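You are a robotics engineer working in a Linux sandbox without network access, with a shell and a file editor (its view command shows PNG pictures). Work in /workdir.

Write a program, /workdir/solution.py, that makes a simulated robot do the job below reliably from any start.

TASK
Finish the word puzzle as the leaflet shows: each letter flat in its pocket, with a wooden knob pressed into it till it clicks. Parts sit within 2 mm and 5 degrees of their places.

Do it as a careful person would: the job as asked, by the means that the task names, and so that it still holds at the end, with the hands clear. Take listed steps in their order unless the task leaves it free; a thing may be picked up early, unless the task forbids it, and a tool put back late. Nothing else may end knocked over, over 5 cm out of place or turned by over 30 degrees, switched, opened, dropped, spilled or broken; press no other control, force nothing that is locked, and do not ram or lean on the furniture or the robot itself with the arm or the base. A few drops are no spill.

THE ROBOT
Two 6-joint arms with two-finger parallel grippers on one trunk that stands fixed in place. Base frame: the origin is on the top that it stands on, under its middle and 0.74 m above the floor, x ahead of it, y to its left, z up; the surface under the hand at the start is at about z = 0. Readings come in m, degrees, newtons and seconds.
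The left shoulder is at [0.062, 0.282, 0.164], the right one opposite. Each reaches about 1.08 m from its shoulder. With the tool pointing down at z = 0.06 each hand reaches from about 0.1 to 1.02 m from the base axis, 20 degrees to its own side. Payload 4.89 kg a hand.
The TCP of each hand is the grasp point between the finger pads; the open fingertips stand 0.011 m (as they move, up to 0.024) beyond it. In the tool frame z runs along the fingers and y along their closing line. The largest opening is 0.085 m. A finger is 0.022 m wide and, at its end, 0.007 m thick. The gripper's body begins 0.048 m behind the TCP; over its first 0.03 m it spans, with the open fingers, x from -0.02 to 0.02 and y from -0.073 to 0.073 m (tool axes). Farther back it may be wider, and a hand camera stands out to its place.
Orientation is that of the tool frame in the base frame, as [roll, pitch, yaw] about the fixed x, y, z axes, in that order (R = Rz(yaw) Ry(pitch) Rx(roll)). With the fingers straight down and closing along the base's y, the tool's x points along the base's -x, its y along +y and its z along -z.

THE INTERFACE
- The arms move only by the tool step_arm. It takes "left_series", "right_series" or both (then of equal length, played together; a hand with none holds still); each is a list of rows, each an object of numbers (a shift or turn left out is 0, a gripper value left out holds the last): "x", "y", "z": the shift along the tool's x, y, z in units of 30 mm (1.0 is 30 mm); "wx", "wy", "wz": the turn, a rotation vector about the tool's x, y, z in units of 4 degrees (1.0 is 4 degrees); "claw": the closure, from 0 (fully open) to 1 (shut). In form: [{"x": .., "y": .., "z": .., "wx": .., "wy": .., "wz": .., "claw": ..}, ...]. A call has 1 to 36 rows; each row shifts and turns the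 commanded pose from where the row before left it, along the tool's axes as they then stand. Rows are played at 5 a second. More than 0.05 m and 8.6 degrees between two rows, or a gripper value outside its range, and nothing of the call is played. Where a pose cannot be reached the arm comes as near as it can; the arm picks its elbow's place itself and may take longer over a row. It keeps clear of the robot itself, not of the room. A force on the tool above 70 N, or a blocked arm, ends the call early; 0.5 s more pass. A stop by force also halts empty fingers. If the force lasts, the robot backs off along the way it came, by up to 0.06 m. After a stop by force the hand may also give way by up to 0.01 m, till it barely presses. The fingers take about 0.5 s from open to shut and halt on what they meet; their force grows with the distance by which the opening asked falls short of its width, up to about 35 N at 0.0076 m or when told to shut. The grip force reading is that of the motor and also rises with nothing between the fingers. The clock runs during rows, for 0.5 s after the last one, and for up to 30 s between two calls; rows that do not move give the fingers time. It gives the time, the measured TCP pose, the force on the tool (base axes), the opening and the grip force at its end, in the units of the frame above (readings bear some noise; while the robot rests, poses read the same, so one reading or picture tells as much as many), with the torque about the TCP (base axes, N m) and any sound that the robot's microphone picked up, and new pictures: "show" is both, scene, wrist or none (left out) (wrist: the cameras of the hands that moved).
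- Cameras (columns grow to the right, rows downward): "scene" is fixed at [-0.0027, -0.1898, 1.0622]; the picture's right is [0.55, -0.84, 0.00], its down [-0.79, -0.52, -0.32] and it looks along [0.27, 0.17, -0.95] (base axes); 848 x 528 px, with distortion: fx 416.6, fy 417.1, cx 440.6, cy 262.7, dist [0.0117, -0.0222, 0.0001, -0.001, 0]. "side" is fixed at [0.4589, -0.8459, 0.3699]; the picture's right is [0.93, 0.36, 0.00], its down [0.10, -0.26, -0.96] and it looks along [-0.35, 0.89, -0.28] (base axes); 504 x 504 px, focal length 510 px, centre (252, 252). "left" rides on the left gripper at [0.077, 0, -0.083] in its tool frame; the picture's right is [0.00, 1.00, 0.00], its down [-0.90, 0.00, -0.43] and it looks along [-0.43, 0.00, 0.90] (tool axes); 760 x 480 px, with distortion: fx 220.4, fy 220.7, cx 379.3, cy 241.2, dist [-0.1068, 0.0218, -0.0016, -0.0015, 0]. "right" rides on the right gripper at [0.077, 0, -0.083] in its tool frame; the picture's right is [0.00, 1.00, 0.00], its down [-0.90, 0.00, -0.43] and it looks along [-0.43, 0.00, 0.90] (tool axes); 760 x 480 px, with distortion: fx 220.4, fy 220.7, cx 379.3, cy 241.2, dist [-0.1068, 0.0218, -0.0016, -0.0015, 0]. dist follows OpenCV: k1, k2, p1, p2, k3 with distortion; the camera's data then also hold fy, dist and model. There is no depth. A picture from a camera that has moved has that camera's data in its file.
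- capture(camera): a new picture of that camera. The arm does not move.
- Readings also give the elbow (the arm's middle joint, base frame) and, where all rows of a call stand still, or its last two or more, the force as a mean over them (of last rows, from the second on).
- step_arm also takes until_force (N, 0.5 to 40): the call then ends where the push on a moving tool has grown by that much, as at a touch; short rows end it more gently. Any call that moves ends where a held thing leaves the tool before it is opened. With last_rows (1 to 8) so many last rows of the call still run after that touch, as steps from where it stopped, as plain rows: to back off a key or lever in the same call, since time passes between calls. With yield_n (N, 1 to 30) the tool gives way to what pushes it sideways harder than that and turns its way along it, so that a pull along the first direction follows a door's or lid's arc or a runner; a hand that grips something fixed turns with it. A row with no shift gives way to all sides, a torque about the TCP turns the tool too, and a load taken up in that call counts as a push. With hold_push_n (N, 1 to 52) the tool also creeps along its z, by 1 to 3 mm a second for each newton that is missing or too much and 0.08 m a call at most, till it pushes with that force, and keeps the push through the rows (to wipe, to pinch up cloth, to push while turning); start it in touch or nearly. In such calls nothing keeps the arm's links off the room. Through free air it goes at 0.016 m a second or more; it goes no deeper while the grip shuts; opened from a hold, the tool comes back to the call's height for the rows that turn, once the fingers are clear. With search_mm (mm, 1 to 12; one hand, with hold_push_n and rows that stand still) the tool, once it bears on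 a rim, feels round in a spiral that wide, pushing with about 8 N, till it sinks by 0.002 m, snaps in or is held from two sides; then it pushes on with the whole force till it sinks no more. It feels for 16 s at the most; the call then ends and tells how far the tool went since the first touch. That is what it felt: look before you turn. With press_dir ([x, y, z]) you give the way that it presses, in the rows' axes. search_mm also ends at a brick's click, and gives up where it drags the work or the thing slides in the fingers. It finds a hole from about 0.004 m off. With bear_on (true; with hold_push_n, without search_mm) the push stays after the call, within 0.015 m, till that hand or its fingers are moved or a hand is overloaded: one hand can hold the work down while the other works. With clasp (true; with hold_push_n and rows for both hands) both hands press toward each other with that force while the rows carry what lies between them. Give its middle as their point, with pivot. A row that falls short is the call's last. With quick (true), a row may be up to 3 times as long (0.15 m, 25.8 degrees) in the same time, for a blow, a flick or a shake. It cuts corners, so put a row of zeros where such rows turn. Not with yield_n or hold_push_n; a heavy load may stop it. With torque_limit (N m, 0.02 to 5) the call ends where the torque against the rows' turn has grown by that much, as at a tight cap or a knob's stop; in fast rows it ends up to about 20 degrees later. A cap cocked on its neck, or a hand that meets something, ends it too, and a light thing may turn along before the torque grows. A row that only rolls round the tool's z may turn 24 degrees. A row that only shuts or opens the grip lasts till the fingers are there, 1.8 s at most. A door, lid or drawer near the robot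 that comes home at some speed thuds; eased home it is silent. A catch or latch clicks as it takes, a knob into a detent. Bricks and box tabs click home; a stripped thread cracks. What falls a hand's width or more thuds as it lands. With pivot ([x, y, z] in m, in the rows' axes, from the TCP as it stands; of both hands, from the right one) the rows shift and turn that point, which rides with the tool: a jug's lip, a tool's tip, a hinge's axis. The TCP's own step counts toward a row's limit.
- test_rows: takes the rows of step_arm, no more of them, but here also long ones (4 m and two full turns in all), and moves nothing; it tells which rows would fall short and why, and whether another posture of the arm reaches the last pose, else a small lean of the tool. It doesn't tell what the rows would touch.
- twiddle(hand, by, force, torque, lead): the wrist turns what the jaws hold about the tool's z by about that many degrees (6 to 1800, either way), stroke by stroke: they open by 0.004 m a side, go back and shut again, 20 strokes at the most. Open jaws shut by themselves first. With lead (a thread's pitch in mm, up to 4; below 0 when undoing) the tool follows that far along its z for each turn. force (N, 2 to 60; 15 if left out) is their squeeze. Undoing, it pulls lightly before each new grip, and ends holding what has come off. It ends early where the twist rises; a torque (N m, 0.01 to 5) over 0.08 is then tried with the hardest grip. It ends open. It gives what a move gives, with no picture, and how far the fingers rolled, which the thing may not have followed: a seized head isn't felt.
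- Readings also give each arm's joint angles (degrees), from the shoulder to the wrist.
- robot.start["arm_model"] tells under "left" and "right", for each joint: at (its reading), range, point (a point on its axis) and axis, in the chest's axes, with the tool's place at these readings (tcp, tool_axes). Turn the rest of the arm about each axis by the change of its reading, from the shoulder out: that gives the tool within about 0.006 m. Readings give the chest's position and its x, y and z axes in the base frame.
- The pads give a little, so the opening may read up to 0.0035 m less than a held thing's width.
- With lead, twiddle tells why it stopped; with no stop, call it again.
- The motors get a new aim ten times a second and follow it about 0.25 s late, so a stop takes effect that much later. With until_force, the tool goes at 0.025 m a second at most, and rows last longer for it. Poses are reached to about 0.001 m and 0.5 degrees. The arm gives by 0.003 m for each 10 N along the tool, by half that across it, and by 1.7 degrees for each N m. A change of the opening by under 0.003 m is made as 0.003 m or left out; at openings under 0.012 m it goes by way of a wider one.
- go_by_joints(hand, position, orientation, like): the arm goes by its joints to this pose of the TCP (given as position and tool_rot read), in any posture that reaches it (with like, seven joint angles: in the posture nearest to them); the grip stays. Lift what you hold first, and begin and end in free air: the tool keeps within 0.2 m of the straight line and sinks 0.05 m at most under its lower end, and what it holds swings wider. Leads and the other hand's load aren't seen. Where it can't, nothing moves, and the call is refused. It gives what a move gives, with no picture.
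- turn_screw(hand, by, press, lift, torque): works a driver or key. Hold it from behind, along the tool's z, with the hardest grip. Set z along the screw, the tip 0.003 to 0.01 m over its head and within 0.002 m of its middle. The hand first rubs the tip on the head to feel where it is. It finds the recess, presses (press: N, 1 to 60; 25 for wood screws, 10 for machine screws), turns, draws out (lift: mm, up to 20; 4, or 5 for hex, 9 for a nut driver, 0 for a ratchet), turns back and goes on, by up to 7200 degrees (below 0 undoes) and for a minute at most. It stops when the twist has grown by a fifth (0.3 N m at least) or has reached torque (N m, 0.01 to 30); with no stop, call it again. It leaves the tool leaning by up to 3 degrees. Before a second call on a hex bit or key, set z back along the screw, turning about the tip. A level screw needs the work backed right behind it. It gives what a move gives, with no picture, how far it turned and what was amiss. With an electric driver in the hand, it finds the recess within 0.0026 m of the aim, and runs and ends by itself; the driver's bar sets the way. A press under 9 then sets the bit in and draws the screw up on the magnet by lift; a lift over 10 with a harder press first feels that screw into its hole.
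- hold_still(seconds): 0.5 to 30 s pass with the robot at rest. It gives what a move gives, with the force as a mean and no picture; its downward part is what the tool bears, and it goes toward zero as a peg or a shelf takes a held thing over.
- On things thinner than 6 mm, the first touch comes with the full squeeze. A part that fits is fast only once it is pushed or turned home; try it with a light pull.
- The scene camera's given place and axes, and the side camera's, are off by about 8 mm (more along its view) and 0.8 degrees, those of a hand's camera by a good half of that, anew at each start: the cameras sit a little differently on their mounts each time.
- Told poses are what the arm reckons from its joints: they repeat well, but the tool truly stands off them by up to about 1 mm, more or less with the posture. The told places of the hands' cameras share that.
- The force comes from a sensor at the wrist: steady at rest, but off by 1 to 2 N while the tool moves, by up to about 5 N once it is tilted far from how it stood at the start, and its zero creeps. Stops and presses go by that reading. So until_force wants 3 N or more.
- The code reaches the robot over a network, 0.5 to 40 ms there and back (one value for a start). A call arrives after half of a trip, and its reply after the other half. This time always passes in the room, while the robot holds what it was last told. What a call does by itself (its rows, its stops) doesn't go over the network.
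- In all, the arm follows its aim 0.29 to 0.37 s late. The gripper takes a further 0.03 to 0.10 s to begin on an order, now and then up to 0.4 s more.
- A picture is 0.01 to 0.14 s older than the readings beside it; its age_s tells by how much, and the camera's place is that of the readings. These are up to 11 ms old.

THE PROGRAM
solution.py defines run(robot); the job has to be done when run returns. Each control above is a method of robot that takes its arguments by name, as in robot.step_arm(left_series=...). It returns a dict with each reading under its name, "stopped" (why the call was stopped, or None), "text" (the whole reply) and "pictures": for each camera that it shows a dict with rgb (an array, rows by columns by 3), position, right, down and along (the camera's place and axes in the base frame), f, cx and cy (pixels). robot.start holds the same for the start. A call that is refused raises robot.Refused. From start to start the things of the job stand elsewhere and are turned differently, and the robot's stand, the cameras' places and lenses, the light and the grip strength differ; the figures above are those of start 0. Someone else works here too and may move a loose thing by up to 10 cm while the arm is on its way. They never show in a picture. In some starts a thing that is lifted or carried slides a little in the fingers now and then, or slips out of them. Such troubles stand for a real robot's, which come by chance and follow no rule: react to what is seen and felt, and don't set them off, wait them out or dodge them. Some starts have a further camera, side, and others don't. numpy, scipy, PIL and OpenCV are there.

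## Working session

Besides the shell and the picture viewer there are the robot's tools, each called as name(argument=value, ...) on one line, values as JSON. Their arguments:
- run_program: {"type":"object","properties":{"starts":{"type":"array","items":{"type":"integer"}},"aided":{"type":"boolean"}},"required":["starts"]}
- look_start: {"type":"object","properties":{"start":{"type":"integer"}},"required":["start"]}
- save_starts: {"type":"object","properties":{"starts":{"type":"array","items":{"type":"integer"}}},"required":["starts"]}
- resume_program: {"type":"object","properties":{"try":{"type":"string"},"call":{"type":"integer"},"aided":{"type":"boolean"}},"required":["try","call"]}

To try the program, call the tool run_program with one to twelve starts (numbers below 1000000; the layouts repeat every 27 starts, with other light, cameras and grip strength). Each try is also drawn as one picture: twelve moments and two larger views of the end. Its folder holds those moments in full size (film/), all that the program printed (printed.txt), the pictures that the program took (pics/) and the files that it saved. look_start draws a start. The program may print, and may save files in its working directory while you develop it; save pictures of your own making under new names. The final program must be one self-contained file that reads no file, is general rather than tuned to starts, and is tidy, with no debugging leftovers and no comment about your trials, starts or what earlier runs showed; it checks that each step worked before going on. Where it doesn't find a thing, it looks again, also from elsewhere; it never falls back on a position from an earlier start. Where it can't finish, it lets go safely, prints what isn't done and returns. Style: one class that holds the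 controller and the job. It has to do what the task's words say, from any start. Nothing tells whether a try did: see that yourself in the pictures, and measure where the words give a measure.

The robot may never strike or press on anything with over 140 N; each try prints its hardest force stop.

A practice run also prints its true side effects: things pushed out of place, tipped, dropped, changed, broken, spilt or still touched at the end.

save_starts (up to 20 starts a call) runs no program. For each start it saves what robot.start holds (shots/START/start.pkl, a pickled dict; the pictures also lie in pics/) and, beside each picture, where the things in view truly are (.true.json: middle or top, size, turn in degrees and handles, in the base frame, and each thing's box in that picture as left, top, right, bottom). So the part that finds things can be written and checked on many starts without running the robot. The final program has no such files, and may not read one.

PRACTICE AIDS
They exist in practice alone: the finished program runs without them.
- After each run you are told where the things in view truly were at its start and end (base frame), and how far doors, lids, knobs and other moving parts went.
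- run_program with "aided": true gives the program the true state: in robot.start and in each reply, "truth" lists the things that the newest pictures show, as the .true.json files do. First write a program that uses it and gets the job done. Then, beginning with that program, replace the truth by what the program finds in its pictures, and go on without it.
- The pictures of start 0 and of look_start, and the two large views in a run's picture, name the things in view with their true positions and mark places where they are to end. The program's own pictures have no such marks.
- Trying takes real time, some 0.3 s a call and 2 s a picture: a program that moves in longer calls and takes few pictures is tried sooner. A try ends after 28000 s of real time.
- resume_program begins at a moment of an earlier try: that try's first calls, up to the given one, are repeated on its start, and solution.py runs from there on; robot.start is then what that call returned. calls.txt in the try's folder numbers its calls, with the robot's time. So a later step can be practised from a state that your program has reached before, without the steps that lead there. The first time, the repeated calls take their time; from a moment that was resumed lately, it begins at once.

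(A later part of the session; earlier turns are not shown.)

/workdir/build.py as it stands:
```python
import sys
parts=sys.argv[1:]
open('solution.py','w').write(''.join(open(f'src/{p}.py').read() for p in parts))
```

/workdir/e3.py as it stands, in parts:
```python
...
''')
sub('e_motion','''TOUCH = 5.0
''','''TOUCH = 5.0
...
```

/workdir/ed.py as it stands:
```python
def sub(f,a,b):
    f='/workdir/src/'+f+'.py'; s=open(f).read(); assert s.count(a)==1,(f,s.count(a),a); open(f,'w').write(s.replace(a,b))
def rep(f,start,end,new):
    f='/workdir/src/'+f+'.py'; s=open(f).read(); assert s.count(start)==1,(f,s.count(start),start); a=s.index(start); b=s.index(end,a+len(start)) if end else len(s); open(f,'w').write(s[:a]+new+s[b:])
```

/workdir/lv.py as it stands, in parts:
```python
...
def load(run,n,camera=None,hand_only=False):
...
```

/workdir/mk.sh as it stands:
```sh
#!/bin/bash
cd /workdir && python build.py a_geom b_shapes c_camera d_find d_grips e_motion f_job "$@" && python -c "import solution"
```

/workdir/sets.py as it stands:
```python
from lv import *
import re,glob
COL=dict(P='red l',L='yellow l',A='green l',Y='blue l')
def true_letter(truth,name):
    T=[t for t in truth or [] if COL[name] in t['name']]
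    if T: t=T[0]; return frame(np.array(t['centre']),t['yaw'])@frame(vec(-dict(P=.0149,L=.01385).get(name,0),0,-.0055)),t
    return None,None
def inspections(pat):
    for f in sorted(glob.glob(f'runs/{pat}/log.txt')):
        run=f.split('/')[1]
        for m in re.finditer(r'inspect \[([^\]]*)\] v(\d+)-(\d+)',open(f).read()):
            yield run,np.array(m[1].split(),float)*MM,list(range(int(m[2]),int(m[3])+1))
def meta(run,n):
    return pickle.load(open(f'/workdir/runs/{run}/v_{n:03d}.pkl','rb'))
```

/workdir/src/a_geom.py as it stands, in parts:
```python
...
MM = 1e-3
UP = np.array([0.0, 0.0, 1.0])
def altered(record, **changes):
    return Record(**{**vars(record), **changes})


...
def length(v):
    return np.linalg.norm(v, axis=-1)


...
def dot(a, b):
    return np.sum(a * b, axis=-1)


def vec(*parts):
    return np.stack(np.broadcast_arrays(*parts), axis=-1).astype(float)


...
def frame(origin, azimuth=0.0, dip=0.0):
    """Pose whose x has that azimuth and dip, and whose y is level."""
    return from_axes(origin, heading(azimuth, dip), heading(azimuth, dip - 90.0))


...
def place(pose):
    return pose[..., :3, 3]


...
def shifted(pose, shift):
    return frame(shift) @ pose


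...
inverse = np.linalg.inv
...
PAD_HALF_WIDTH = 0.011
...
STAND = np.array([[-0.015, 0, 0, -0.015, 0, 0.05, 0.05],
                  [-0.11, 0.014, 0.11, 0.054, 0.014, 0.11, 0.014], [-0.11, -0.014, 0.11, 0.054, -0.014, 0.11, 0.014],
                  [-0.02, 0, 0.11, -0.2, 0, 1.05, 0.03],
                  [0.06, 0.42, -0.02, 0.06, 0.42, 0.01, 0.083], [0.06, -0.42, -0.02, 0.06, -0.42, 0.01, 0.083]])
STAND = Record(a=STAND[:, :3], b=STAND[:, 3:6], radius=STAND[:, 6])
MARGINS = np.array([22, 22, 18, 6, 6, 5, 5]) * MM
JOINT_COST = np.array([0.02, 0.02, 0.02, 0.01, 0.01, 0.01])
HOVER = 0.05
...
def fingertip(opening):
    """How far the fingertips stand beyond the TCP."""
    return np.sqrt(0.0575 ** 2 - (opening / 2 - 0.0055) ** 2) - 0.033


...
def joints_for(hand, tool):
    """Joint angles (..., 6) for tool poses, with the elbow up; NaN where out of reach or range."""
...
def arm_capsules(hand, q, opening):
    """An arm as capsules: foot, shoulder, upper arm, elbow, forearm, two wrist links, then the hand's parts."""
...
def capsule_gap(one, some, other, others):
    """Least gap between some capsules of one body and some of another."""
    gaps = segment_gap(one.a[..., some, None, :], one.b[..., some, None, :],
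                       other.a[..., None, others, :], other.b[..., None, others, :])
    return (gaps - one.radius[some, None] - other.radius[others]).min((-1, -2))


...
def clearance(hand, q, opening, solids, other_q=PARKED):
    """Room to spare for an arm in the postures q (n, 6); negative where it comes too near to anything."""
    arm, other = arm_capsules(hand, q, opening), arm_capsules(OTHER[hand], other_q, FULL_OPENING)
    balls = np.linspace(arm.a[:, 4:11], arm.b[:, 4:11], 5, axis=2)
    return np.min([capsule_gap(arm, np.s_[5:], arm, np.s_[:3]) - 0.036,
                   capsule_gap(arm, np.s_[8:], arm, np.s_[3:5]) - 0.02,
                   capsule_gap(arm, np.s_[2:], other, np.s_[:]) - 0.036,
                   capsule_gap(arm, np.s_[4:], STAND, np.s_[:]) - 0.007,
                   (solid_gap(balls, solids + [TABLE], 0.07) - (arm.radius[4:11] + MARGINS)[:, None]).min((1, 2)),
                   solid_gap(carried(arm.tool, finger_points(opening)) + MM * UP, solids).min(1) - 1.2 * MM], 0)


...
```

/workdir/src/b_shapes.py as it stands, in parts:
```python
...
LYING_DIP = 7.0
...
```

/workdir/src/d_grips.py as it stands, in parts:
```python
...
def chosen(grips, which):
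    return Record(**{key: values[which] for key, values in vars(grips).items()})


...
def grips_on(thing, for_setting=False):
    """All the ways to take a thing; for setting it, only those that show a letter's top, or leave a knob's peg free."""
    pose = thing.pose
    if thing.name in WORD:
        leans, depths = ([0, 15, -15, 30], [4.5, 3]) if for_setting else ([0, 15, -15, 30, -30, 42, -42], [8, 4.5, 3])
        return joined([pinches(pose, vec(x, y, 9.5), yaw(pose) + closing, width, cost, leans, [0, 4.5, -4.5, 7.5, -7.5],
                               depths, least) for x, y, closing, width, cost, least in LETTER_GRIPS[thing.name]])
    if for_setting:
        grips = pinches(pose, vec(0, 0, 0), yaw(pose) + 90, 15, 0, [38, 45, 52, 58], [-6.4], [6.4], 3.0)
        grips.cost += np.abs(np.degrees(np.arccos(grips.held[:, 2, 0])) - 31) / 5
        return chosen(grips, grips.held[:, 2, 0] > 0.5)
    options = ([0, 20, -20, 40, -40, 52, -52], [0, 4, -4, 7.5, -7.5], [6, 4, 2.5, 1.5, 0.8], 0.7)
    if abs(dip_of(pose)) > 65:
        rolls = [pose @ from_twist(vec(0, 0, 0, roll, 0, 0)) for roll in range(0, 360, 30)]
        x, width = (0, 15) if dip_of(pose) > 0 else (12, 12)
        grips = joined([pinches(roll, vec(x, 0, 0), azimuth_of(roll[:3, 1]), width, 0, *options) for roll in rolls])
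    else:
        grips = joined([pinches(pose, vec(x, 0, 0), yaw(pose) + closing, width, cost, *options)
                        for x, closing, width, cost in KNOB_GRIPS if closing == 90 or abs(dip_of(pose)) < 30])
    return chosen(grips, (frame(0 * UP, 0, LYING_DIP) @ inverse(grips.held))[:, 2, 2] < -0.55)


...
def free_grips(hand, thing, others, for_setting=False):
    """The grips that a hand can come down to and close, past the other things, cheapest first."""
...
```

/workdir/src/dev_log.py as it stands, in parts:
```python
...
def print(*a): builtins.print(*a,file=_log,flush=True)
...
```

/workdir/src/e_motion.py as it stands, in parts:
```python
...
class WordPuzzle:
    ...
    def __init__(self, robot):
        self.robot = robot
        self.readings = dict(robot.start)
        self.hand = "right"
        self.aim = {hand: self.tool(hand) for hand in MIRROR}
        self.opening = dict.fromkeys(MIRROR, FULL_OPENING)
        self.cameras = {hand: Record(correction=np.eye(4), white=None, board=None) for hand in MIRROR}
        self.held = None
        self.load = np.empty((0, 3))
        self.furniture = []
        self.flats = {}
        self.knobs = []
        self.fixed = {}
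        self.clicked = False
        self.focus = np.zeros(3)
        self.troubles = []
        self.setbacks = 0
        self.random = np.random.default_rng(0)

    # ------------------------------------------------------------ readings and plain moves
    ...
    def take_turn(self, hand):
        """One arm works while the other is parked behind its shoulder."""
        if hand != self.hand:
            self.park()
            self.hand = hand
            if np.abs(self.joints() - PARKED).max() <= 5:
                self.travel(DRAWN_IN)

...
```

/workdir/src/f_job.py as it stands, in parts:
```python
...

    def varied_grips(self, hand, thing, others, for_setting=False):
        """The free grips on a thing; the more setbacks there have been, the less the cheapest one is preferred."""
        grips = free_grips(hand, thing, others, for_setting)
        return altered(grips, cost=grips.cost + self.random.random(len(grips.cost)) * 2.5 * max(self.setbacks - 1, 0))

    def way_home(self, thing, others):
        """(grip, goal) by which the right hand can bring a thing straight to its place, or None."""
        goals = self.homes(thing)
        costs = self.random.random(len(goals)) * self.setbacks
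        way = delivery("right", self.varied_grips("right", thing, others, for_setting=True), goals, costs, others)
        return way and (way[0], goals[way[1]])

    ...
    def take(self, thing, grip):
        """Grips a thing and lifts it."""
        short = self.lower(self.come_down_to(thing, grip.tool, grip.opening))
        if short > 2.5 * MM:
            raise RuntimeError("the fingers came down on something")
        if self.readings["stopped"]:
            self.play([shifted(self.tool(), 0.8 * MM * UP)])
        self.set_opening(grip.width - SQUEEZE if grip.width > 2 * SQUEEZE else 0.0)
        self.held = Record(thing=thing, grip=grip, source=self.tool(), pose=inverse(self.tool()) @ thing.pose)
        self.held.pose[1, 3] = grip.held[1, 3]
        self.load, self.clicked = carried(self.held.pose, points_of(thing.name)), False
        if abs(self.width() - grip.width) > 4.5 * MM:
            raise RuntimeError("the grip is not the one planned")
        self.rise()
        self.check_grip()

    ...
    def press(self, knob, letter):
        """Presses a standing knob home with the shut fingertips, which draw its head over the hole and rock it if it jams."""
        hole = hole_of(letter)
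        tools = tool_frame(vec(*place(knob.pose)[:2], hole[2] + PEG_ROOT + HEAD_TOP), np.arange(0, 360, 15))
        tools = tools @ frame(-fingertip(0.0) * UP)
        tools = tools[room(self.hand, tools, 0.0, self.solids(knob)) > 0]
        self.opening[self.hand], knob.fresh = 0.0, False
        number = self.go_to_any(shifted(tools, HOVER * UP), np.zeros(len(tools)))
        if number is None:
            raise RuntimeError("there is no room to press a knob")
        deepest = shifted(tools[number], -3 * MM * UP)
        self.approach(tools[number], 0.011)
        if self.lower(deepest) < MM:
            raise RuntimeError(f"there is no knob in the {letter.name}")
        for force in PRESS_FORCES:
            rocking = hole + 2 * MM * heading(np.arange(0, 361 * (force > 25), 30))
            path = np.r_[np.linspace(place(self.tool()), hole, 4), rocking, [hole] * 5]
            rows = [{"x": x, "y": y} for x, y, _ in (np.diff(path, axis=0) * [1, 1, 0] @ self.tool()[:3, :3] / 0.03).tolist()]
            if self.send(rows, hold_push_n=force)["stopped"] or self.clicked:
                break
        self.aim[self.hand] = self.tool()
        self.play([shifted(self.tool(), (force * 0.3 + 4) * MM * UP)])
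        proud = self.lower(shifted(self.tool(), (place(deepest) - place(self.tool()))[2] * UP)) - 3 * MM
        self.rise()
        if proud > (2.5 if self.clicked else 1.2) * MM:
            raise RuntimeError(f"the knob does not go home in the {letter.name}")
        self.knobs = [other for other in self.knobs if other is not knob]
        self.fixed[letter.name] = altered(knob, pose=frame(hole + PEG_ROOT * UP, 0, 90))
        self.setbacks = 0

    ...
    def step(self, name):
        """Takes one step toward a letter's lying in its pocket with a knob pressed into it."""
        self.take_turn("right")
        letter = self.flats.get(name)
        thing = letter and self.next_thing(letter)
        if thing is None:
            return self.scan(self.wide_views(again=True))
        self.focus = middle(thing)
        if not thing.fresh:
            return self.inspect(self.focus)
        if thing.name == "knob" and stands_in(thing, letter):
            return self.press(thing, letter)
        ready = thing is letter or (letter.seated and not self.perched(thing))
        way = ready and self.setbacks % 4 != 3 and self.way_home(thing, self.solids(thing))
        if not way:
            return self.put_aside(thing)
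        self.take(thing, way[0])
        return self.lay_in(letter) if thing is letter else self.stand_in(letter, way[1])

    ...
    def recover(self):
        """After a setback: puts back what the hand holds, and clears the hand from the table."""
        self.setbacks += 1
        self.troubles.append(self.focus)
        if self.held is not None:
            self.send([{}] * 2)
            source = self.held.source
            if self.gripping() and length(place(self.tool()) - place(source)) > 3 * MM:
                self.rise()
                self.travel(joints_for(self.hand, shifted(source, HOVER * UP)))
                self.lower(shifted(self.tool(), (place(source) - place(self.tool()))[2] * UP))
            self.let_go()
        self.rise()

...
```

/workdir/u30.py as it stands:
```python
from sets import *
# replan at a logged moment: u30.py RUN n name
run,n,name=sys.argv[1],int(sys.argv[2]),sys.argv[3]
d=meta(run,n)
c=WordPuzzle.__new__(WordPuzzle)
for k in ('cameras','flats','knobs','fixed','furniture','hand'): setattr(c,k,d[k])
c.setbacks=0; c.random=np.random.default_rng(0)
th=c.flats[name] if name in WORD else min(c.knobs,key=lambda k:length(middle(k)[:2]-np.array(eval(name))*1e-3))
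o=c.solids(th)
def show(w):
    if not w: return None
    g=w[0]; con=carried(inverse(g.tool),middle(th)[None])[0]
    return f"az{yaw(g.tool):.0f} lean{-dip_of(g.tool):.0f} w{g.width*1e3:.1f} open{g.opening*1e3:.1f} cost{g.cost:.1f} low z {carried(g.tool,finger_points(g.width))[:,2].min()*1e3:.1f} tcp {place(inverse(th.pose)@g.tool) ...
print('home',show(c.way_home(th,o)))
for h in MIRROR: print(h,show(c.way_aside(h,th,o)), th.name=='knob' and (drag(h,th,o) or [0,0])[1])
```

```bash
cd /workdir && python - <<'E'
from ed import *
sub('a_geom','''                   capsule_gap(arm, np.s_[4:], STAND, np.s_[:]) - 0.007,
''','''                   capsule_gap(arm, np.s_[2:4], STAND, np.s_[3:4]) - 0.044,
                   capsule_gap(arm, np.s_[4:], STAND, np.s_[:]) - 0.007,
''')
sub('d_grips','''    return chosen(grips, (frame(0 * UP, 0, LYING_DIP) @ inverse(grips.held))[:, 2, 2] < -0.55)
''','''    head = place(grips.held)
    off_pads = length(np.maximum(vec(np.abs(head[:, 0]) - PAD_HALF_WIDTH, head[:, 2] - fingertip(grips.width)), 0))
    from_above = (frame(0 * UP, 0, LYING_DIP) @ inverse(grips.held))[:, 2, 2] < -0.55
    return chosen(grips, from_above & ((grips.width > 13 * MM) | (off_pads > 5.5 * MM)))
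''')
rep('f_job','    def varied_grips(','    def way_home(','''    def varied_grips(self, hand, thing, others, for_setting=False):
        """The free grips on a thing; those like one that has failed cost more, and setbacks stir the order."""
        grips = free_grips(hand, thing, others, for_setting)
        cost = grips.cost + self.random.random(len(grips.cost)) * 1.5 * max(self.setbacks - 1, 0)
        for tool in self.failed_grips:
            cost += 4 * (length(place(grips.tool - tool)) < 0.02) * (dot(grips.tool[:, :3, :3], tool[:3, :3]).sum(1) > 2.85)
        return altered(grips, cost=cost)

''')
sub('f_job','''        """Grips a thing and lifts it."""
''','''        """Grips a thing and lifts it."""
        self.tried_grips = [grip.tool]
''')
sub('f_job','''        self.take_turn("right")
        letter = self.flats.get(name)
''','''        self.tried_grips = []
        self.take_turn("right")
        letter = self.flats.get(name)
''')
sub('f_job','''        self.troubles.append(self.focus)
''','''        self.troubles.append(self.focus)
        self.failed_grips += self.tried_grips
''')
sub('e_motion','''        self.troubles = []
''','''        self.troubles = []
        self.tried_grips = []
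        self.failed_grips = []
''')
E
sed -i 's/c.setbacks=0;/c.setbacks=0; c.failed_grips=[];/' u30.py
cat > u36.py <<'E'
from sets import *
n=0
for f in sorted(glob.glob('runs/02[023]*/v_*.pkl')):
    d=pickle.load(open(f,'rb'))
    if d['hand']=='right' and d['tag'] in('come_down_to','look_in_hand'):
        n+=1; q=joints_for('right',shifted(d['tool'],-HOVER*UP))
        g=capsule_gap(arm_capsules('right',q[None],.03),np.s_[2:4],STAND,np.s_[3:4])[0]
        if g<.05: print(f[5:-4],d['tag'][:4],q[:3].round(0),(place(d['tool'])*1e3).round(0),round(g*1e3))
print(n)
E
python u36.py; python u30.py 023_start26 56 291,277; python u30.py 023_start25 57 A; python u30.py 023_start26 129 243,-37
```

```text
020_start0/v_026 come [ 72.  47. 105.] [275. 258.  76.] 44
020_start1/v_015 look [72. 46. 80.] [270. 310.  83.] 42
020_start1/v_081 come [68. 71. 23.] [271. 458.  76.] 42
020_start10/v_030 come [68. 75. 27.] [288. 565.  76.] 39
020_start10/v_034 come [67. 78. 22.] [296. 570.  76.] 43
020_start10/v_086 come [67. 64. 37.] [187. 417.  79.] 50
020_start10/v_090 come [67. 64. 36.] [187. 418.  80.] 50
020_start10/v_094 come [67. 64. 36.] [187. 418.  80.] 50
020_start10/v_106 come [68. 64. 37.] [186. 417.  78.] 49
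020_start10/v_110 come [67. 64. 37.] [186. 417.  79.] 50
020_start10/v_114 come [68. 64. 37.] [184. 416.  81.] 48
020_start11/v_023 look [70. 55. 50.] [209. 240. 102.] 37
020_start11/v_054 come [90. 45. 82.] [ 81. 218.  77.] 37
020_start11/v_070 come [71. 51. 95.] [301. 297.  76.] 37
020_start8/v_022 come [77. 41. 86.] [149.  75.  75.] 50
022_start16/v_034 come [68. 62. 43.] [262. 420.  79.] 49
022_start17/v_054 come [68. 61. 44.] [259. 419.  75.] 48
022_start17/v_084 come [69. 60. 60.] [390. 303.  76.] 37
022_start20/v_038 look [70. 54. 55.] [206. 193.  98.] 41
022_start22/v_042 come [ 85.  44. 100.] [171. 235.  75.] 29
022_start23/v_027 look [70. 54. 55.] [209. 192.  98.] 42
023_start24/v_069 come [68. 69. 27.] [262. 285.  78.] 46
023_start25/v_057 come [70. 53. 61.] [211. 375.  71.] 43
023_start25/v_061 come [70. 53. 61.] [212. 374.  71.] 43
023_start25/v_065 come [70. 53. 61.] [211. 374.  71.] 43
023_start26/v_070 come [69. 56. 54.] [233. 393.  75.] 45
023_start26/v_111 come [69. 65. 41.] [337. 255.  75.] 37
023_start28/v_089 come [68. 71. 24.] [270. 457.  77.] 42
023_start38/v_062 come [90. 44. 82.] [ 81. 217.  77.] 39
023_start49/v_045 come [ 85.  44. 100.] [170. 234.  76.] 30
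862
home None
right az113 lean0 w15.0 open27.0 cost0.0 low z 2.1 tcp [-2.13  0.01 18.34] [ 0.03  0.   -0.  ]
left az-67 lean0 w15.0 open27.0 cost0.4 low z 2.1 tcp [ 1.84  0.01 18.8 ] [ 0.03  0.   -0.  ]
home None
right az-55 lean-15 w53.9 open65.9 cost0.6 low z 1.5 tcp [  4.65 -13.71  24.  ] False
left az-10 lean-42 w53.9 open65.9 cost2.2 low z 1.5 tcp [ -5.85 -10.85  23.98] False
home None
right az153 lean0 w15.0 open27.0 cost5.4 low z 17.5 tcp [ 4.13  0.01 23.3 ] [ 0.02  0.02 -0.  ]
left az-27 lean0 w15.0 open27.0 cost5.4 low z 17.5 tcp [ 4.13  0.01 23.3 ] [ 0.02  0.02 -0.  ]
```

```bash
cd /workdir && python - <<'E'
from ed import *
sub('a_geom','''                   capsule_gap(arm, np.s_[2:4], STAND, np.s_[3:4]) - 0.044,
''','''                   (capsule_gap(arm, np.s_[2:4], STAND, np.s_[3:4]) - 0.028) * MAST_SHARE,
''')
sub('a_geom','''JOINT_COST =''','''# The robot's own limit for its elbow at the mast is known only roughly, so room to spare there counts for less.
MAST_SHARE = 0.15
JOINT_COST =''')
sub('f_job','np.zeros(len(tools)))\n        if number is None:','self.random.random(len(tools)) * self.setbacks)\n        if number is None:')
E
python u30.py 023_start26 56 291,277; python u30.py 023_start25 57 A; ./mk.sh dev_log
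```

```text
home az-67 lean38 w15.0 open27.0 cost8.6 low z 1.7 tcp [-9.45  0.01 18.69]
right az113 lean0 w15.0 open27.0 cost0.0 low z 2.1 tcp [-2.13  0.01 18.34] [ 0.03  0.   -0.  ]
left az-67 lean0 w15.0 open27.0 cost0.4 low z 2.1 tcp [ 1.84  0.01 18.8 ] [ 0.03  0.   -0.  ]
home az35 lean0 w69.2 open81.2 cost4.1 low z 5.0 tcp [-14.55   1.75  21.59]
right az-55 lean-15 w53.9 open65.9 cost0.6 low z 1.5 tcp [  4.65 -13.71  24.  ] False
left az-10 lean-42 w53.9 open65.9 cost2.2 low z 1.5 tcp [ -5.85 -10.85  23.98] False
```

run_program(starts=[108,110,111,112,113,114,115,116,117,118,124,125], aided=false)

```text
start 108: the program ran to its end; ended at 1330 s after 890 calls; force stops 0; side effects: none; picture: runs/025_start108/film.png
truly, at the start (base frame, m): red letter middle [0.056, -0.127, 0.006], turned 134.0 degrees; yellow letter middle [0.122, 0.298, 0.006], turned 174.0 degrees; green letter middle [0.353, 0.335, 0.006], turned -172.0 degrees; blue letter middle [0.395, -0.107, 0.006], turned -153.0 degrees; wooden knob middle [0.253, 0.038, 0.017], turned 72.0 degrees; wooden knob middle [0.11, 0.151, 0.006], turned 54.0 degrees; wooden knob middle [0.325, -0.259, 0.006], turned -73.0 degrees; wooden knob middle [0.193, 0.104, 0.013], turned -26.0 degrees; leaflet middle [0.564, 0.132, 0.133], turned -87.0 degrees; white supply box middle [0.56, -0.47, 0.05], turned -92.0 degrees; knob block middle [0.335, 0.06, 0.009], turned -90.0 degrees; brown supply box middle [0.57, 0.58, 0.05], turned -85.0 degrees; brown supply box middle [0.31, -0.44, 0.028], turned -94.0 degrees; white supply box middle [0.3, 0.56, 0.028], turned -87.0 degrees; puzzle board middle [0.215, 0.06, 0.006], turned -90.0 degrees
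truly, at the end (base frame, m): red letter middle [0.216, 0.159, 0.011], turned -89.0 degrees; yellow letter middle [0.215, 0.096, 0.011], turned -89.0 degrees; green letter middle [0.217, 0.028, 0.011], turned -90.0 degrees; blue letter middle [0.216, -0.035, 0.011], turned -90.0 degrees; wooden knob middle [0.207, 0.109, 0.024], turned -88.0 degrees; wooden knob middle [0.216, -0.035, 0.024], turned 112.0 degrees; wooden knob middle [0.231, 0.029, 0.024], turned -17.0 degrees; wooden knob middle [0.209, 0.174, 0.024], turned -58.0 degrees; puzzle board middle [0.216, 0.061, 0.006], turned -90.0 degrees; knob block middle [0.335, 0.06, 0.009], turned -90.0 degrees; leaflet middle [0.564, 0.132, 0.133], turned -87.0 degrees
done PLAY t 1330.3 pics 206 cpu 106

start 110: the program ran to its end; ended at 844 s after 552 calls; force stops 0; side effects: none; picture: runs/025_start110/film.png
truly, at the start (base frame, m): red letter middle [0.046, -0.095, 0.006], turned -77.0 degrees; yellow letter middle [0.083, 0.203, 0.006], turned 25.0 degrees; green letter middle [0.287, 0.325, 0.006], turned 72.0 degrees; blue letter middle [0.378, -0.126, 0.006], turned -7.0 degrees; wooden knob middle [0.103, -0.118, 0.006], turned -122.0 degrees; wooden knob middle [0.365, 0.214, 0.006], turned -136.0 degrees; wooden knob middle [0.399, 0.043, 0.006], turned -82.0 degrees; wooden knob middle [0.399, 0.141, 0.006], turned -26.0 degrees; leaflet middle [0.572, 0.091, 0.133], turned -83.0 degrees; brown supply box middle [0.57, 0.58, 0.05], turned -85.0 degrees; knob block middle [0.335, 0.06, 0.009], turned -90.0 degrees; white supply box middle [0.3, 0.56, 0.028], turned -87.0 degrees
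truly, at the end (base frame, m): red letter middle [0.216, 0.159, 0.011], turned -90.0 degrees; yellow letter middle [0.215, 0.096, 0.011], turned -90.0 degrees; green letter middle [0.216, 0.029, 0.011], turned -89.0 degrees; blue letter middle [0.217, -0.036, 0.011], turned -90.0 degrees; wooden knob middle [0.217, -0.036, 0.024], turned -81.0 degrees; wooden knob middle [0.21, 0.174, 0.024], turned 31.0 degrees; wooden knob middle [0.23, 0.029, 0.024], turned -31.0 degrees; wooden knob middle [0.207, 0.11, 0.024], turned 59.0 degrees; puzzle board middle [0.216, 0.06, 0.006], turned -90.0 degrees; knob block middle [0.335, 0.06, 0.009], turned -90.0 degrees; leaflet middle [0.572, 0.091, 0.133], turned -83.0 degrees
done PLAY t 843.7 pics 123 cpu 68

start 111: the program ran to its end; ended at 754 s after 511 calls; force stops 0; side effects: none; picture: runs/025_start111/film.png
truly, at the start (base frame, m): red letter middle [0.257, -0.151, 0.006], turned -160.0 degrees; yellow letter middle [0.08, 0.091, 0.006], turned 55.0 degrees; green letter middle [0.277, 0.281, 0.006], turned 115.0 degrees; blue letter middle [0.363, -0.173, 0.006], turned 82.0 degrees; wooden knob middle [0.405, 0.19, 0.006], turned 148.0 degrees; wooden knob middle [0.166, -0.187, 0.006], turned -50.0 degrees; wooden knob middle [0.408, 0.036, 0.006], turned 40.0 degrees; wooden knob middle [0.331, 0.214, 0.006], turned -31.0 degrees; leaflet middle [0.58, 0.007, 0.133], turned -95.0 degrees; brown supply box middle [0.57, 0.58, 0.05], turned -85.0 degrees; knob block middle [0.375, 0.063, 0.009], turned -85.0 degrees; white supply box middle [0.3, 0.56, 0.028], turned -87.0 degrees; white supply box middle [0.56, -0.47, 0.05], turned -92.0 degrees
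truly, at the end (base frame, m): red letter middle [0.216, 0.158, 0.011], turned -90.0 degrees; yellow letter middle [0.216, 0.095, 0.011], turned -91.0 degrees; green letter middle [0.215, 0.027, 0.011], turned -90.0 degrees; blue letter middle [0.215, -0.035, 0.011], turned -90.0 degrees; wooden knob middle [0.229, 0.027, 0.024], turned 15.0 degrees; wooden knob middle [0.208, 0.109, 0.024], turned -75.0 degrees; wooden knob middle [0.209, 0.173, 0.024], turned 135.0 degrees; wooden knob middle [0.215, -0.035, 0.024], turned 15.0 degrees; puzzle board middle [0.215, 0.06, 0.006], turned -90.0 degrees; knob block middle [0.375, 0.063, 0.009], turned -85.0 degrees; leaflet middle [0.58, 0.007, 0.133], turned -95.0 degrees
done PLAY t 753.6 pics 109 cpu 53

start 112: the program ran to its end; ended at 683 s after 451 calls; force stops 0; side effects: none; picture: runs/025_start112/film.png
truly, at the start (base frame, m): red letter middle [0.259, -0.113, 0.006], turned 102.0 degrees; yellow letter middle [0.196, 0.461, 0.006], turned 108.0 degrees; green letter middle [0.354, 0.317, 0.006], turned -32.0 degrees; blue letter middle [0.462, 0.043, 0.006], turned -151.0 degrees; wooden knob middle [0.453, 0.234, 0.006], turned -125.0 degrees; wooden knob middle [0.427, 0.385, 0.006], turned -44.0 degrees; wooden knob middle [0.197, -0.072, 0.006], turned -159.0 degrees; wooden knob middle [0.423, 0.076, 0.006], turned 11.0 degrees; white supply box middle [0.35, 0.61, 0.028], turned -87.0 degrees; brown supply box middle [0.62, 0.63, 0.05], turned -85.0 degrees; leaflet middle [0.663, 0.113, 0.133], turned -91.0 degrees; knob block middle [0.388, 0.076, 0.009], turned -96.0 degrees; white supply box middle [0.61, -0.42, 0.05], turned -92.0 degrees
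truly, at the end (base frame, m): red letter middle [0.265, 0.209, 0.011], turned -90.0 degrees; yellow letter middle [0.264, 0.146, 0.011], turned -90.0 degrees; green letter middle [0.264, 0.079, 0.011], turned -90.0 degrees; blue letter middle [0.266, 0.015, 0.011], turned -90.0 degrees; wooden knob middle [0.278, 0.079, 0.024], turned 15.0 degrees; wooden knob middle [0.266, 0.014, 0.024], turned 45.0 degrees; wooden knob middle [0.259, 0.224, 0.024], turned -75.0 degrees; wooden knob middle [0.257, 0.16, 0.024], turned 105.0 degrees; puzzle board middle [0.265, 0.111, 0.006], turned -90.0 degrees; knob block middle [0.388, 0.076, 0.009], turned -96.0 degrees
done PLAY t 683.4 pics 95 cpu 51

start 113: the program ran to its end; ended at 669 s after 456 calls; force stops 0; side effects: none; picture: runs/025_start113/film.png
truly, at the start (base frame, m): red letter middle [0.146, -0.111, 0.006], turned -101.0 degrees; yellow letter middle [0.381, 0.225, 0.006], turned -93.0 degrees; green letter middle [0.284, 0.407, 0.006], turned 63.0 degrees; blue letter middle [0.292, -0.069, 0.006], turned -128.0 degrees; wooden knob middle [0.039, 0.257, 0.006], turned 169.0 degrees; wooden knob middle [0.112, 0.314, 0.006], turned -146.0 degrees; wooden knob middle [0.199, 0.128, 0.018], turned -20.0 degrees; wooden knob middle [0.048, 0.122, 0.006], turned -170.0 degrees; leaflet middle [0.553, 0.093, 0.133], turned -92.0 degrees; brown supply box middle [0.52, 0.63, 0.05], turned -85.0 degrees; knob block middle [0.285, 0.11, 0.009], turned -90.0 degrees; white supply box middle [0.25, 0.61, 0.028], turned -87.0 degrees; puzzle board middle [0.165, 0.11, 0.006], turned -90.0 degrees
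truly, at the end (base frame, m): red letter middle [0.165, 0.208, 0.011], turned -90.0 degrees; yellow letter middle [0.165, 0.146, 0.011], turned -92.0 degrees; green letter middle [0.164, 0.079, 0.011], turned -90.0 degrees; blue letter middle [0.163, 0.015, 0.011], turned -90.0 degrees; wooden knob middle [0.178, 0.079, 0.024], turned 104.0 degrees; wooden knob middle [0.163, 0.015, 0.024], turned 90.0 degrees; wooden knob middle [0.159, 0.223, 0.024], turned -30.0 degrees; wooden knob middle [0.157, 0.16, 0.024], turned 1.0 degrees; puzzle board middle [0.164, 0.111, 0.006], turned -90.0 degrees; knob block middle [0.285, 0.11, 0.009], turned -90.0 degrees; leaflet middle [0.553, 0.093, 0.133], turned -92.0 degrees
done PLAY t 669.0 pics 94 cpu 44

start 114: the program ran to its end; ended at 596 s after 384 calls; force stops 0; side effects: none; picture: runs/025_start114/film.png
truly, at the start (base frame, m): red letter middle [0.283, -0.185, 0.006], turned 97.0 degrees; yellow letter middle [0.195, 0.411, 0.006], turned 102.0 degrees; green letter middle [0.302, 0.325, 0.006], turned -41.0 degrees; blue letter middle [0.428, -0.054, 0.006], turned 76.0 degrees; wooden knob middle [0.193, 0.052, 0.006], turned -79.0 degrees; wooden knob middle [0.222, -0.144, 0.006], turned 113.0 degrees; wooden knob middle [0.208, -0.068, 0.006], turned -173.0 degrees; wooden knob middle [0.371, -0.049, 0.006], turned 36.0 degrees; brown supply box middle [0.62, 0.63, 0.05], turned -85.0 degrees; leaflet middle [0.632, 0.093, 0.133], turned -92.0 degrees; white supply box middle [0.61, -0.42, 0.05], turned -92.0 degrees; brown supply box middle [0.36, -0.39, 0.028], turned -94.0 degrees; knob block middle [0.385, 0.11, 0.009], turned -90.0 degrees; white supply box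 middle [0.35, 0.61, 0.028], turned -87.0 degrees
truly, at the end (base frame, m): red letter middle [0.266, 0.208, 0.011], turned -91.0 degrees; yellow letter middle [0.267, 0.146, 0.011], turned -89.0 degrees; green letter middle [0.266, 0.079, 0.011], turned -90.0 degrees; blue letter middle [0.265, 0.014, 0.011], turned -90.0 degrees; wooden knob middle [0.28, 0.079, 0.024], turned -76.0 degrees; wooden knob middle [0.261, 0.223, 0.024], turned -60.0 degrees; wooden knob middle [0.258, 0.16, 0.024], turned -75.0 degrees; wooden knob middle [0.265, 0.014, 0.024], turned -44.0 degrees; puzzle board middle [0.266, 0.11, 0.006], turned -90.0 degrees; knob block middle [0.385, 0.11, 0.009], turned -90.0 degrees; leaflet middle [0.632, 0.093, 0.133], turned -92.0 degrees
done PLAY t 595.7 pics 86 cpu 47

start 115: the program ran to its end; ended at 700 s after 443 calls; force stops 0; side effects: none; picture: runs/025_start115/film.png
truly, at the start (base frame, m): red letter middle [0.367, -0.044, 0.006], turned 11.0 degrees; yellow letter middle [0.372, 0.131, 0.006], turned 19.0 degrees; green letter middle [0.34, 0.261, 0.006], turned 49.0 degrees; blue letter middle [0.265, -0.223, 0.006], turned 36.0 degrees; wooden knob middle [0.088, 0.17, 0.006], turned 155.0 degrees; wooden knob middle [0.294, -0.138, 0.006], turned 11.0 degrees; wooden knob middle [0.076, -0.175, 0.006], turned 134.0 degrees; wooden knob middle [0.215, 0.129, 0.017], turned -174.0 degrees; leaflet middle [0.534, 0.109, 0.133], turned -93.0 degrees; brown supply box middle [0.52, 0.58, 0.05], turned -85.0 degrees; knob block middle [0.285, 0.06, 0.009], turned -90.0 degrees; white supply box middle [0.51, -0.47, 0.05], turned -92.0 degrees
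truly, at the end (base frame, m): red letter middle [0.166, 0.159, 0.011], turned -90.0 degrees; yellow letter middle [0.165, 0.095, 0.011], turned -91.0 degrees; green letter middle [0.165, 0.027, 0.011], turned -90.0 degrees; blue letter middle [0.165, -0.037, 0.011], turned -90.0 degrees; wooden knob middle [0.157, 0.109, 0.024], turned 27.0 degrees; wooden knob middle [0.165, -0.037, 0.024], turned -45.0 degrees; wooden knob middle [0.179, 0.027, 0.024], turned -60.0 degrees; wooden knob middle [0.16, 0.173, 0.024], turned 0.0 degrees; puzzle board middle [0.165, 0.06, 0.006], turned -90.0 degrees; knob block middle [0.285, 0.06, 0.009], turned -90.0 degrees; leaflet middle [0.534, 0.109, 0.133], turned -93.0 degrees
done PLAY t 700.5 pics 94 cpu 46

start 116: the program ran to its end; ended at 605 s after 415 calls; force stops 0; side effects: none; picture: runs/025_start116/film.png
truly, at the start (base frame, m): red letter middle [0.308, -0.064, 0.006], turned -98.0 degrees; yellow letter middle [0.428, 0.408, 0.006], turned -86.0 degrees; green letter middle [0.215, 0.396, 0.006], turned 162.0 degrees; blue letter middle [0.415, 0.031, 0.006], turned 168.0 degrees; wooden knob middle [0.158, 0.057, 0.006], turned -136.0 degrees; wooden knob middle [0.158, 0.298, 0.006], turned 10.0 degrees; wooden knob middle [0.171, 0.219, 0.006], turned 129.0 degrees; wooden knob middle [0.387, 0.205, 0.006], turned -164.0 degrees; white supply box middle [0.35, 0.66, 0.028], turned -87.0 degrees; leaflet middle [0.627, 0.079, 0.133], turned -97.0 degrees; brown supply box middle [0.62, 0.68, 0.05], turned -85.0 degrees; knob block middle [0.413, 0.181, 0.009], turned -102.0 degrees; puzzle board middle [0.265, 0.16, 0.006], turned -90.0 degrees
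truly, at the end (base frame, m): red letter middle [0.265, 0.259, 0.011], turned -90.0 degrees; yellow letter middle [0.265, 0.197, 0.011], turned -90.0 degrees; green letter middle [0.266, 0.129, 0.011], turned -90.0 degrees; blue letter middle [0.266, 0.066, 0.011], turned -90.0 degrees; wooden knob middle [0.259, 0.274, 0.024], turned 164.0 degrees; wooden knob middle [0.28, 0.13, 0.024], turned 150.0 degrees; wooden knob middle [0.257, 0.211, 0.024], turned 76.0 degrees; wooden knob middle [0.266, 0.066, 0.024], turned 15.0 degrees; puzzle board middle [0.265, 0.161, 0.006], turned -90.0 degrees; knob block middle [0.413, 0.181, 0.009], turned -102.0 degrees; leaflet middle [0.627, 0.079, 0.133], turned -97.0 degrees
done PLAY t 605.0 pics 93 cpu 40

start 117: the program ran to its end; ended at 616 s after 390 calls; force stops 0; side effects: none; picture: runs/025_start117/film.png
truly, at the start (base frame, m): red letter middle [0.091, -0.169, 0.006], turned -148.0 degrees; yellow letter middle [0.164, 0.305, 0.006], turned -176.0 degrees; green letter middle [0.385, 0.241, 0.006], turned 102.0 degrees; blue letter middle [0.426, -0.157, 0.006], turned -46.0 degrees; wooden knob middle [0.167, 0.101, 0.018], turned 101.0 degrees; wooden knob middle [0.317, -0.248, 0.006], turned -81.0 degrees; wooden knob middle [0.326, -0.184, 0.006], turned 78.0 degrees; wooden knob middle [0.344, -0.27, 0.006], turned -78.0 degrees; leaflet middle [0.555, 0.128, 0.133], turned -89.0 degrees; knob block middle [0.335, 0.06, 0.009], turned -90.0 degrees; white supply box middle [0.56, -0.47, 0.05], turned -92.0 degrees; brown supply box middle [0.31, -0.44, 0.028], turned -94.0 degrees; puzzle board middle [0.215, 0.06, 0.006], turned -90.0 degrees; brown supply box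 middle [0.57, 0.58, 0.05], turned -85.0 degrees
truly, at the end (base frame, m): red letter middle [0.216, 0.158, 0.011], turned -90.0 degrees; yellow letter middle [0.215, 0.094, 0.011], turned -89.0 degrees; green letter middle [0.215, 0.028, 0.011], turned -91.0 degrees; blue letter middle [0.215, -0.036, 0.011], turned -91.0 degrees; wooden knob middle [0.21, 0.173, 0.024], turned -126.0 degrees; wooden knob middle [0.215, -0.036, 0.024], turned -162.0 degrees; wooden knob middle [0.207, 0.108, 0.024], turned -60.0 degrees; wooden knob middle [0.229, 0.028, 0.024], turned 0.0 degrees; puzzle board middle [0.215, 0.06, 0.006], turned -90.0 degrees; knob block middle [0.335, 0.06, 0.009], turned -90.0 degrees; leaflet middle [0.555, 0.128, 0.133], turned -89.0 degrees
done PLAY t 615.7 pics 86 cpu 42

start 118: the program ran to its end; ended at 625 s after 414 calls; force stops 0; side effects: none; picture: runs/025_start118/film.png
truly, at the start (base frame, m): red letter middle [0.118, 0.076, 0.006], turned -68.0 degrees; yellow letter middle [0.287, 0.556, 0.006], turned -98.0 degrees; green letter middle [0.479, 0.334, 0.006], turned 79.0 degrees; blue letter middle [0.44, 0.001, 0.006], turned 174.0 degrees; wooden knob middle [0.316, 0.035, 0.006], turned -129.0 degrees; wooden knob middle [0.424, 0.17, 0.006], turned 77.0 degrees; wooden knob middle [0.172, 0.412, 0.006], turned 144.0 degrees; wooden knob middle [0.385, 0.446, 0.006], turned 171.0 degrees; white supply box middle [0.35, 0.71, 0.028], turned -87.0 degrees; knob block middle [0.385, 0.21, 0.009], turned -90.0 degrees; leaflet middle [0.662, 0.285, 0.133], turned -89.0 degrees; puzzle board middle [0.265, 0.21, 0.006], turned -90.0 degrees; brown supply box middle [0.62, 0.73, 0.05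], turned -85.0 degrees; brown supply box middle [0.36, -0.29, 0.028], turned -94.0 degrees
truly, at the end (base frame, m): red letter middle [0.265, 0.308, 0.011], turned -90.0 degrees; yellow letter middle [0.266, 0.245, 0.011], turned -90.0 degrees; green letter middle [0.266, 0.178, 0.011], turned -89.0 degrees; blue letter middle [0.266, 0.114, 0.011], turned -90.0 degrees; wooden knob middle [0.28, 0.179, 0.024], turned 135.0 degrees; wooden knob middle [0.258, 0.259, 0.024], turned -42.0 degrees; wooden knob middle [0.259, 0.323, 0.024], turned -121.0 degrees; wooden knob middle [0.266, 0.114, 0.024], turned 90.0 degrees; knob block middle [0.385, 0.21, 0.009], turned -90.0 degrees; puzzle board middle [0.266, 0.21, 0.006], turned -90.0 degrees; leaflet middle [0.662, 0.285, 0.133], turned -89.0 degrees
done PLAY t 624.7 pics 92 cpu 43

start 124: the program ran to its end; ended at 907 s after 588 calls; force stops 0; side effects: none; picture: runs/025_start124/film.png
truly, at the start (base frame, m): red letter middle [0.082, 0.095, 0.006], turned -93.0 degrees; yellow letter middle [0.264, 0.405, 0.006], turned -69.0 degrees; green letter middle [0.43, 0.439, 0.006], turned -178.0 degrees; blue letter middle [0.193, -0.13, 0.006], turned 62.0 degrees; wooden knob middle [0.403, 0.502, 0.006], turned 173.0 degrees; wooden knob middle [0.47, 0.285, 0.006], turned 52.0 degrees; wooden knob middle [0.176, 0.241, 0.006], turned 171.0 degrees; wooden knob middle [0.297, 0.031, 0.006], turned 154.0 degrees; leaflet middle [0.62, 0.164, 0.133], turned -89.0 degrees; knob block middle [0.385, 0.21, 0.009], turned -90.0 degrees; white supply box middle [0.35, 0.71, 0.028], turned -87.0 degrees; puzzle board middle [0.265, 0.21, 0.006], turned -90.0 degrees;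 brown supply box middle [0.62, 0.73, 0.05], turned -85.0 degrees; brown supply box middle [0.36, -0.29, 0.028], turned -94.0 degrees
truly, at the end (base frame, m): red letter middle [0.264, 0.308, 0.011], turned -91.0 degrees; yellow letter middle [0.265, 0.244, 0.011], turned -91.0 degrees; green letter middle [0.264, 0.178, 0.011], turned -90.0 degrees; blue letter middle [0.264, 0.113, 0.011], turned -90.0 degrees; wooden knob middle [0.259, 0.323, 0.024], turned 18.0 degrees; wooden knob middle [0.257, 0.258, 0.024], turned 16.0 degrees; wooden knob middle [0.278, 0.178, 0.024], turned -114.0 degrees; wooden knob middle [0.264, 0.113, 0.024], turned 27.0 degrees; puzzle board middle [0.264, 0.21, 0.006], turned -90.0 degrees; knob block middle [0.385, 0.21, 0.009], turned -90.0 degrees; leaflet middle [0.62, 0.164, 0.133], turned -89.0 degrees
done PLAY t 906.9 pics 137 cpu 58

start 125: the program ran to its end; ended at 559 s after 357 calls; force stops 0; side effects: none; picture: runs/025_start125/film.png
truly, at the start (base frame, m): red letter middle [0.18, -0.14, 0.006], turned 111.0 degrees; yellow letter middle [0.475, 0.264, 0.006], turned -147.0 degrees; green letter middle [0.262, 0.4, 0.006], turned 179.0 degrees; blue letter middle [0.385, -0.179, 0.006], turned 119.0 degrees; wooden knob middle [0.361, -0.042, 0.006], turned 135.0 degrees; wooden knob middle [0.303, 0.075, 0.018], turned -155.0 degrees; wooden knob middle [0.38, 0.4, 0.007], turned -29.0 degrees; wooden knob middle [0.303, -0.044, 0.007], turned -125.0 degrees; white supply box middle [0.35, 0.61, 0.028], turned -87.0 degrees; brown supply box middle [0.62, 0.63, 0.05], turned -85.0 degrees; leaflet middle [0.627, -0.009, 0.133], turned -95.0 degrees; knob block middle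 [0.385, 0.11, 0.009], turned -90.0 degrees; puzzle board middle [0.265, 0.11, 0.006], turned -90.0 degrees
truly, at the end (base frame, m): red letter middle [0.183, 0.033, 0.006], turned -14.0 degrees; yellow letter middle [0.475, 0.264, 0.006], turned -147.0 degrees; green letter middle [0.262, 0.4, 0.006], turned 179.0 degrees; blue letter middle [0.385, -0.179, 0.006], turned 119.0 degrees; wooden knob middle [0.361, -0.042, 0.006], turned 135.0 degrees; wooden knob middle [0.282, -0.125, 0.007], turned -83.0 degrees; wooden knob middle [0.38, 0.4, 0.007], turned -29.0 degrees; wooden knob middle [0.303, -0.044, 0.007], turned -125.0 degrees; puzzle board middle [0.265, 0.11, 0.006], turned -90.0 degrees; knob block middle [0.385, 0.11, 0.009], turned -90.0 degrees
done  t 559.2 pics 98 cpu 44
```

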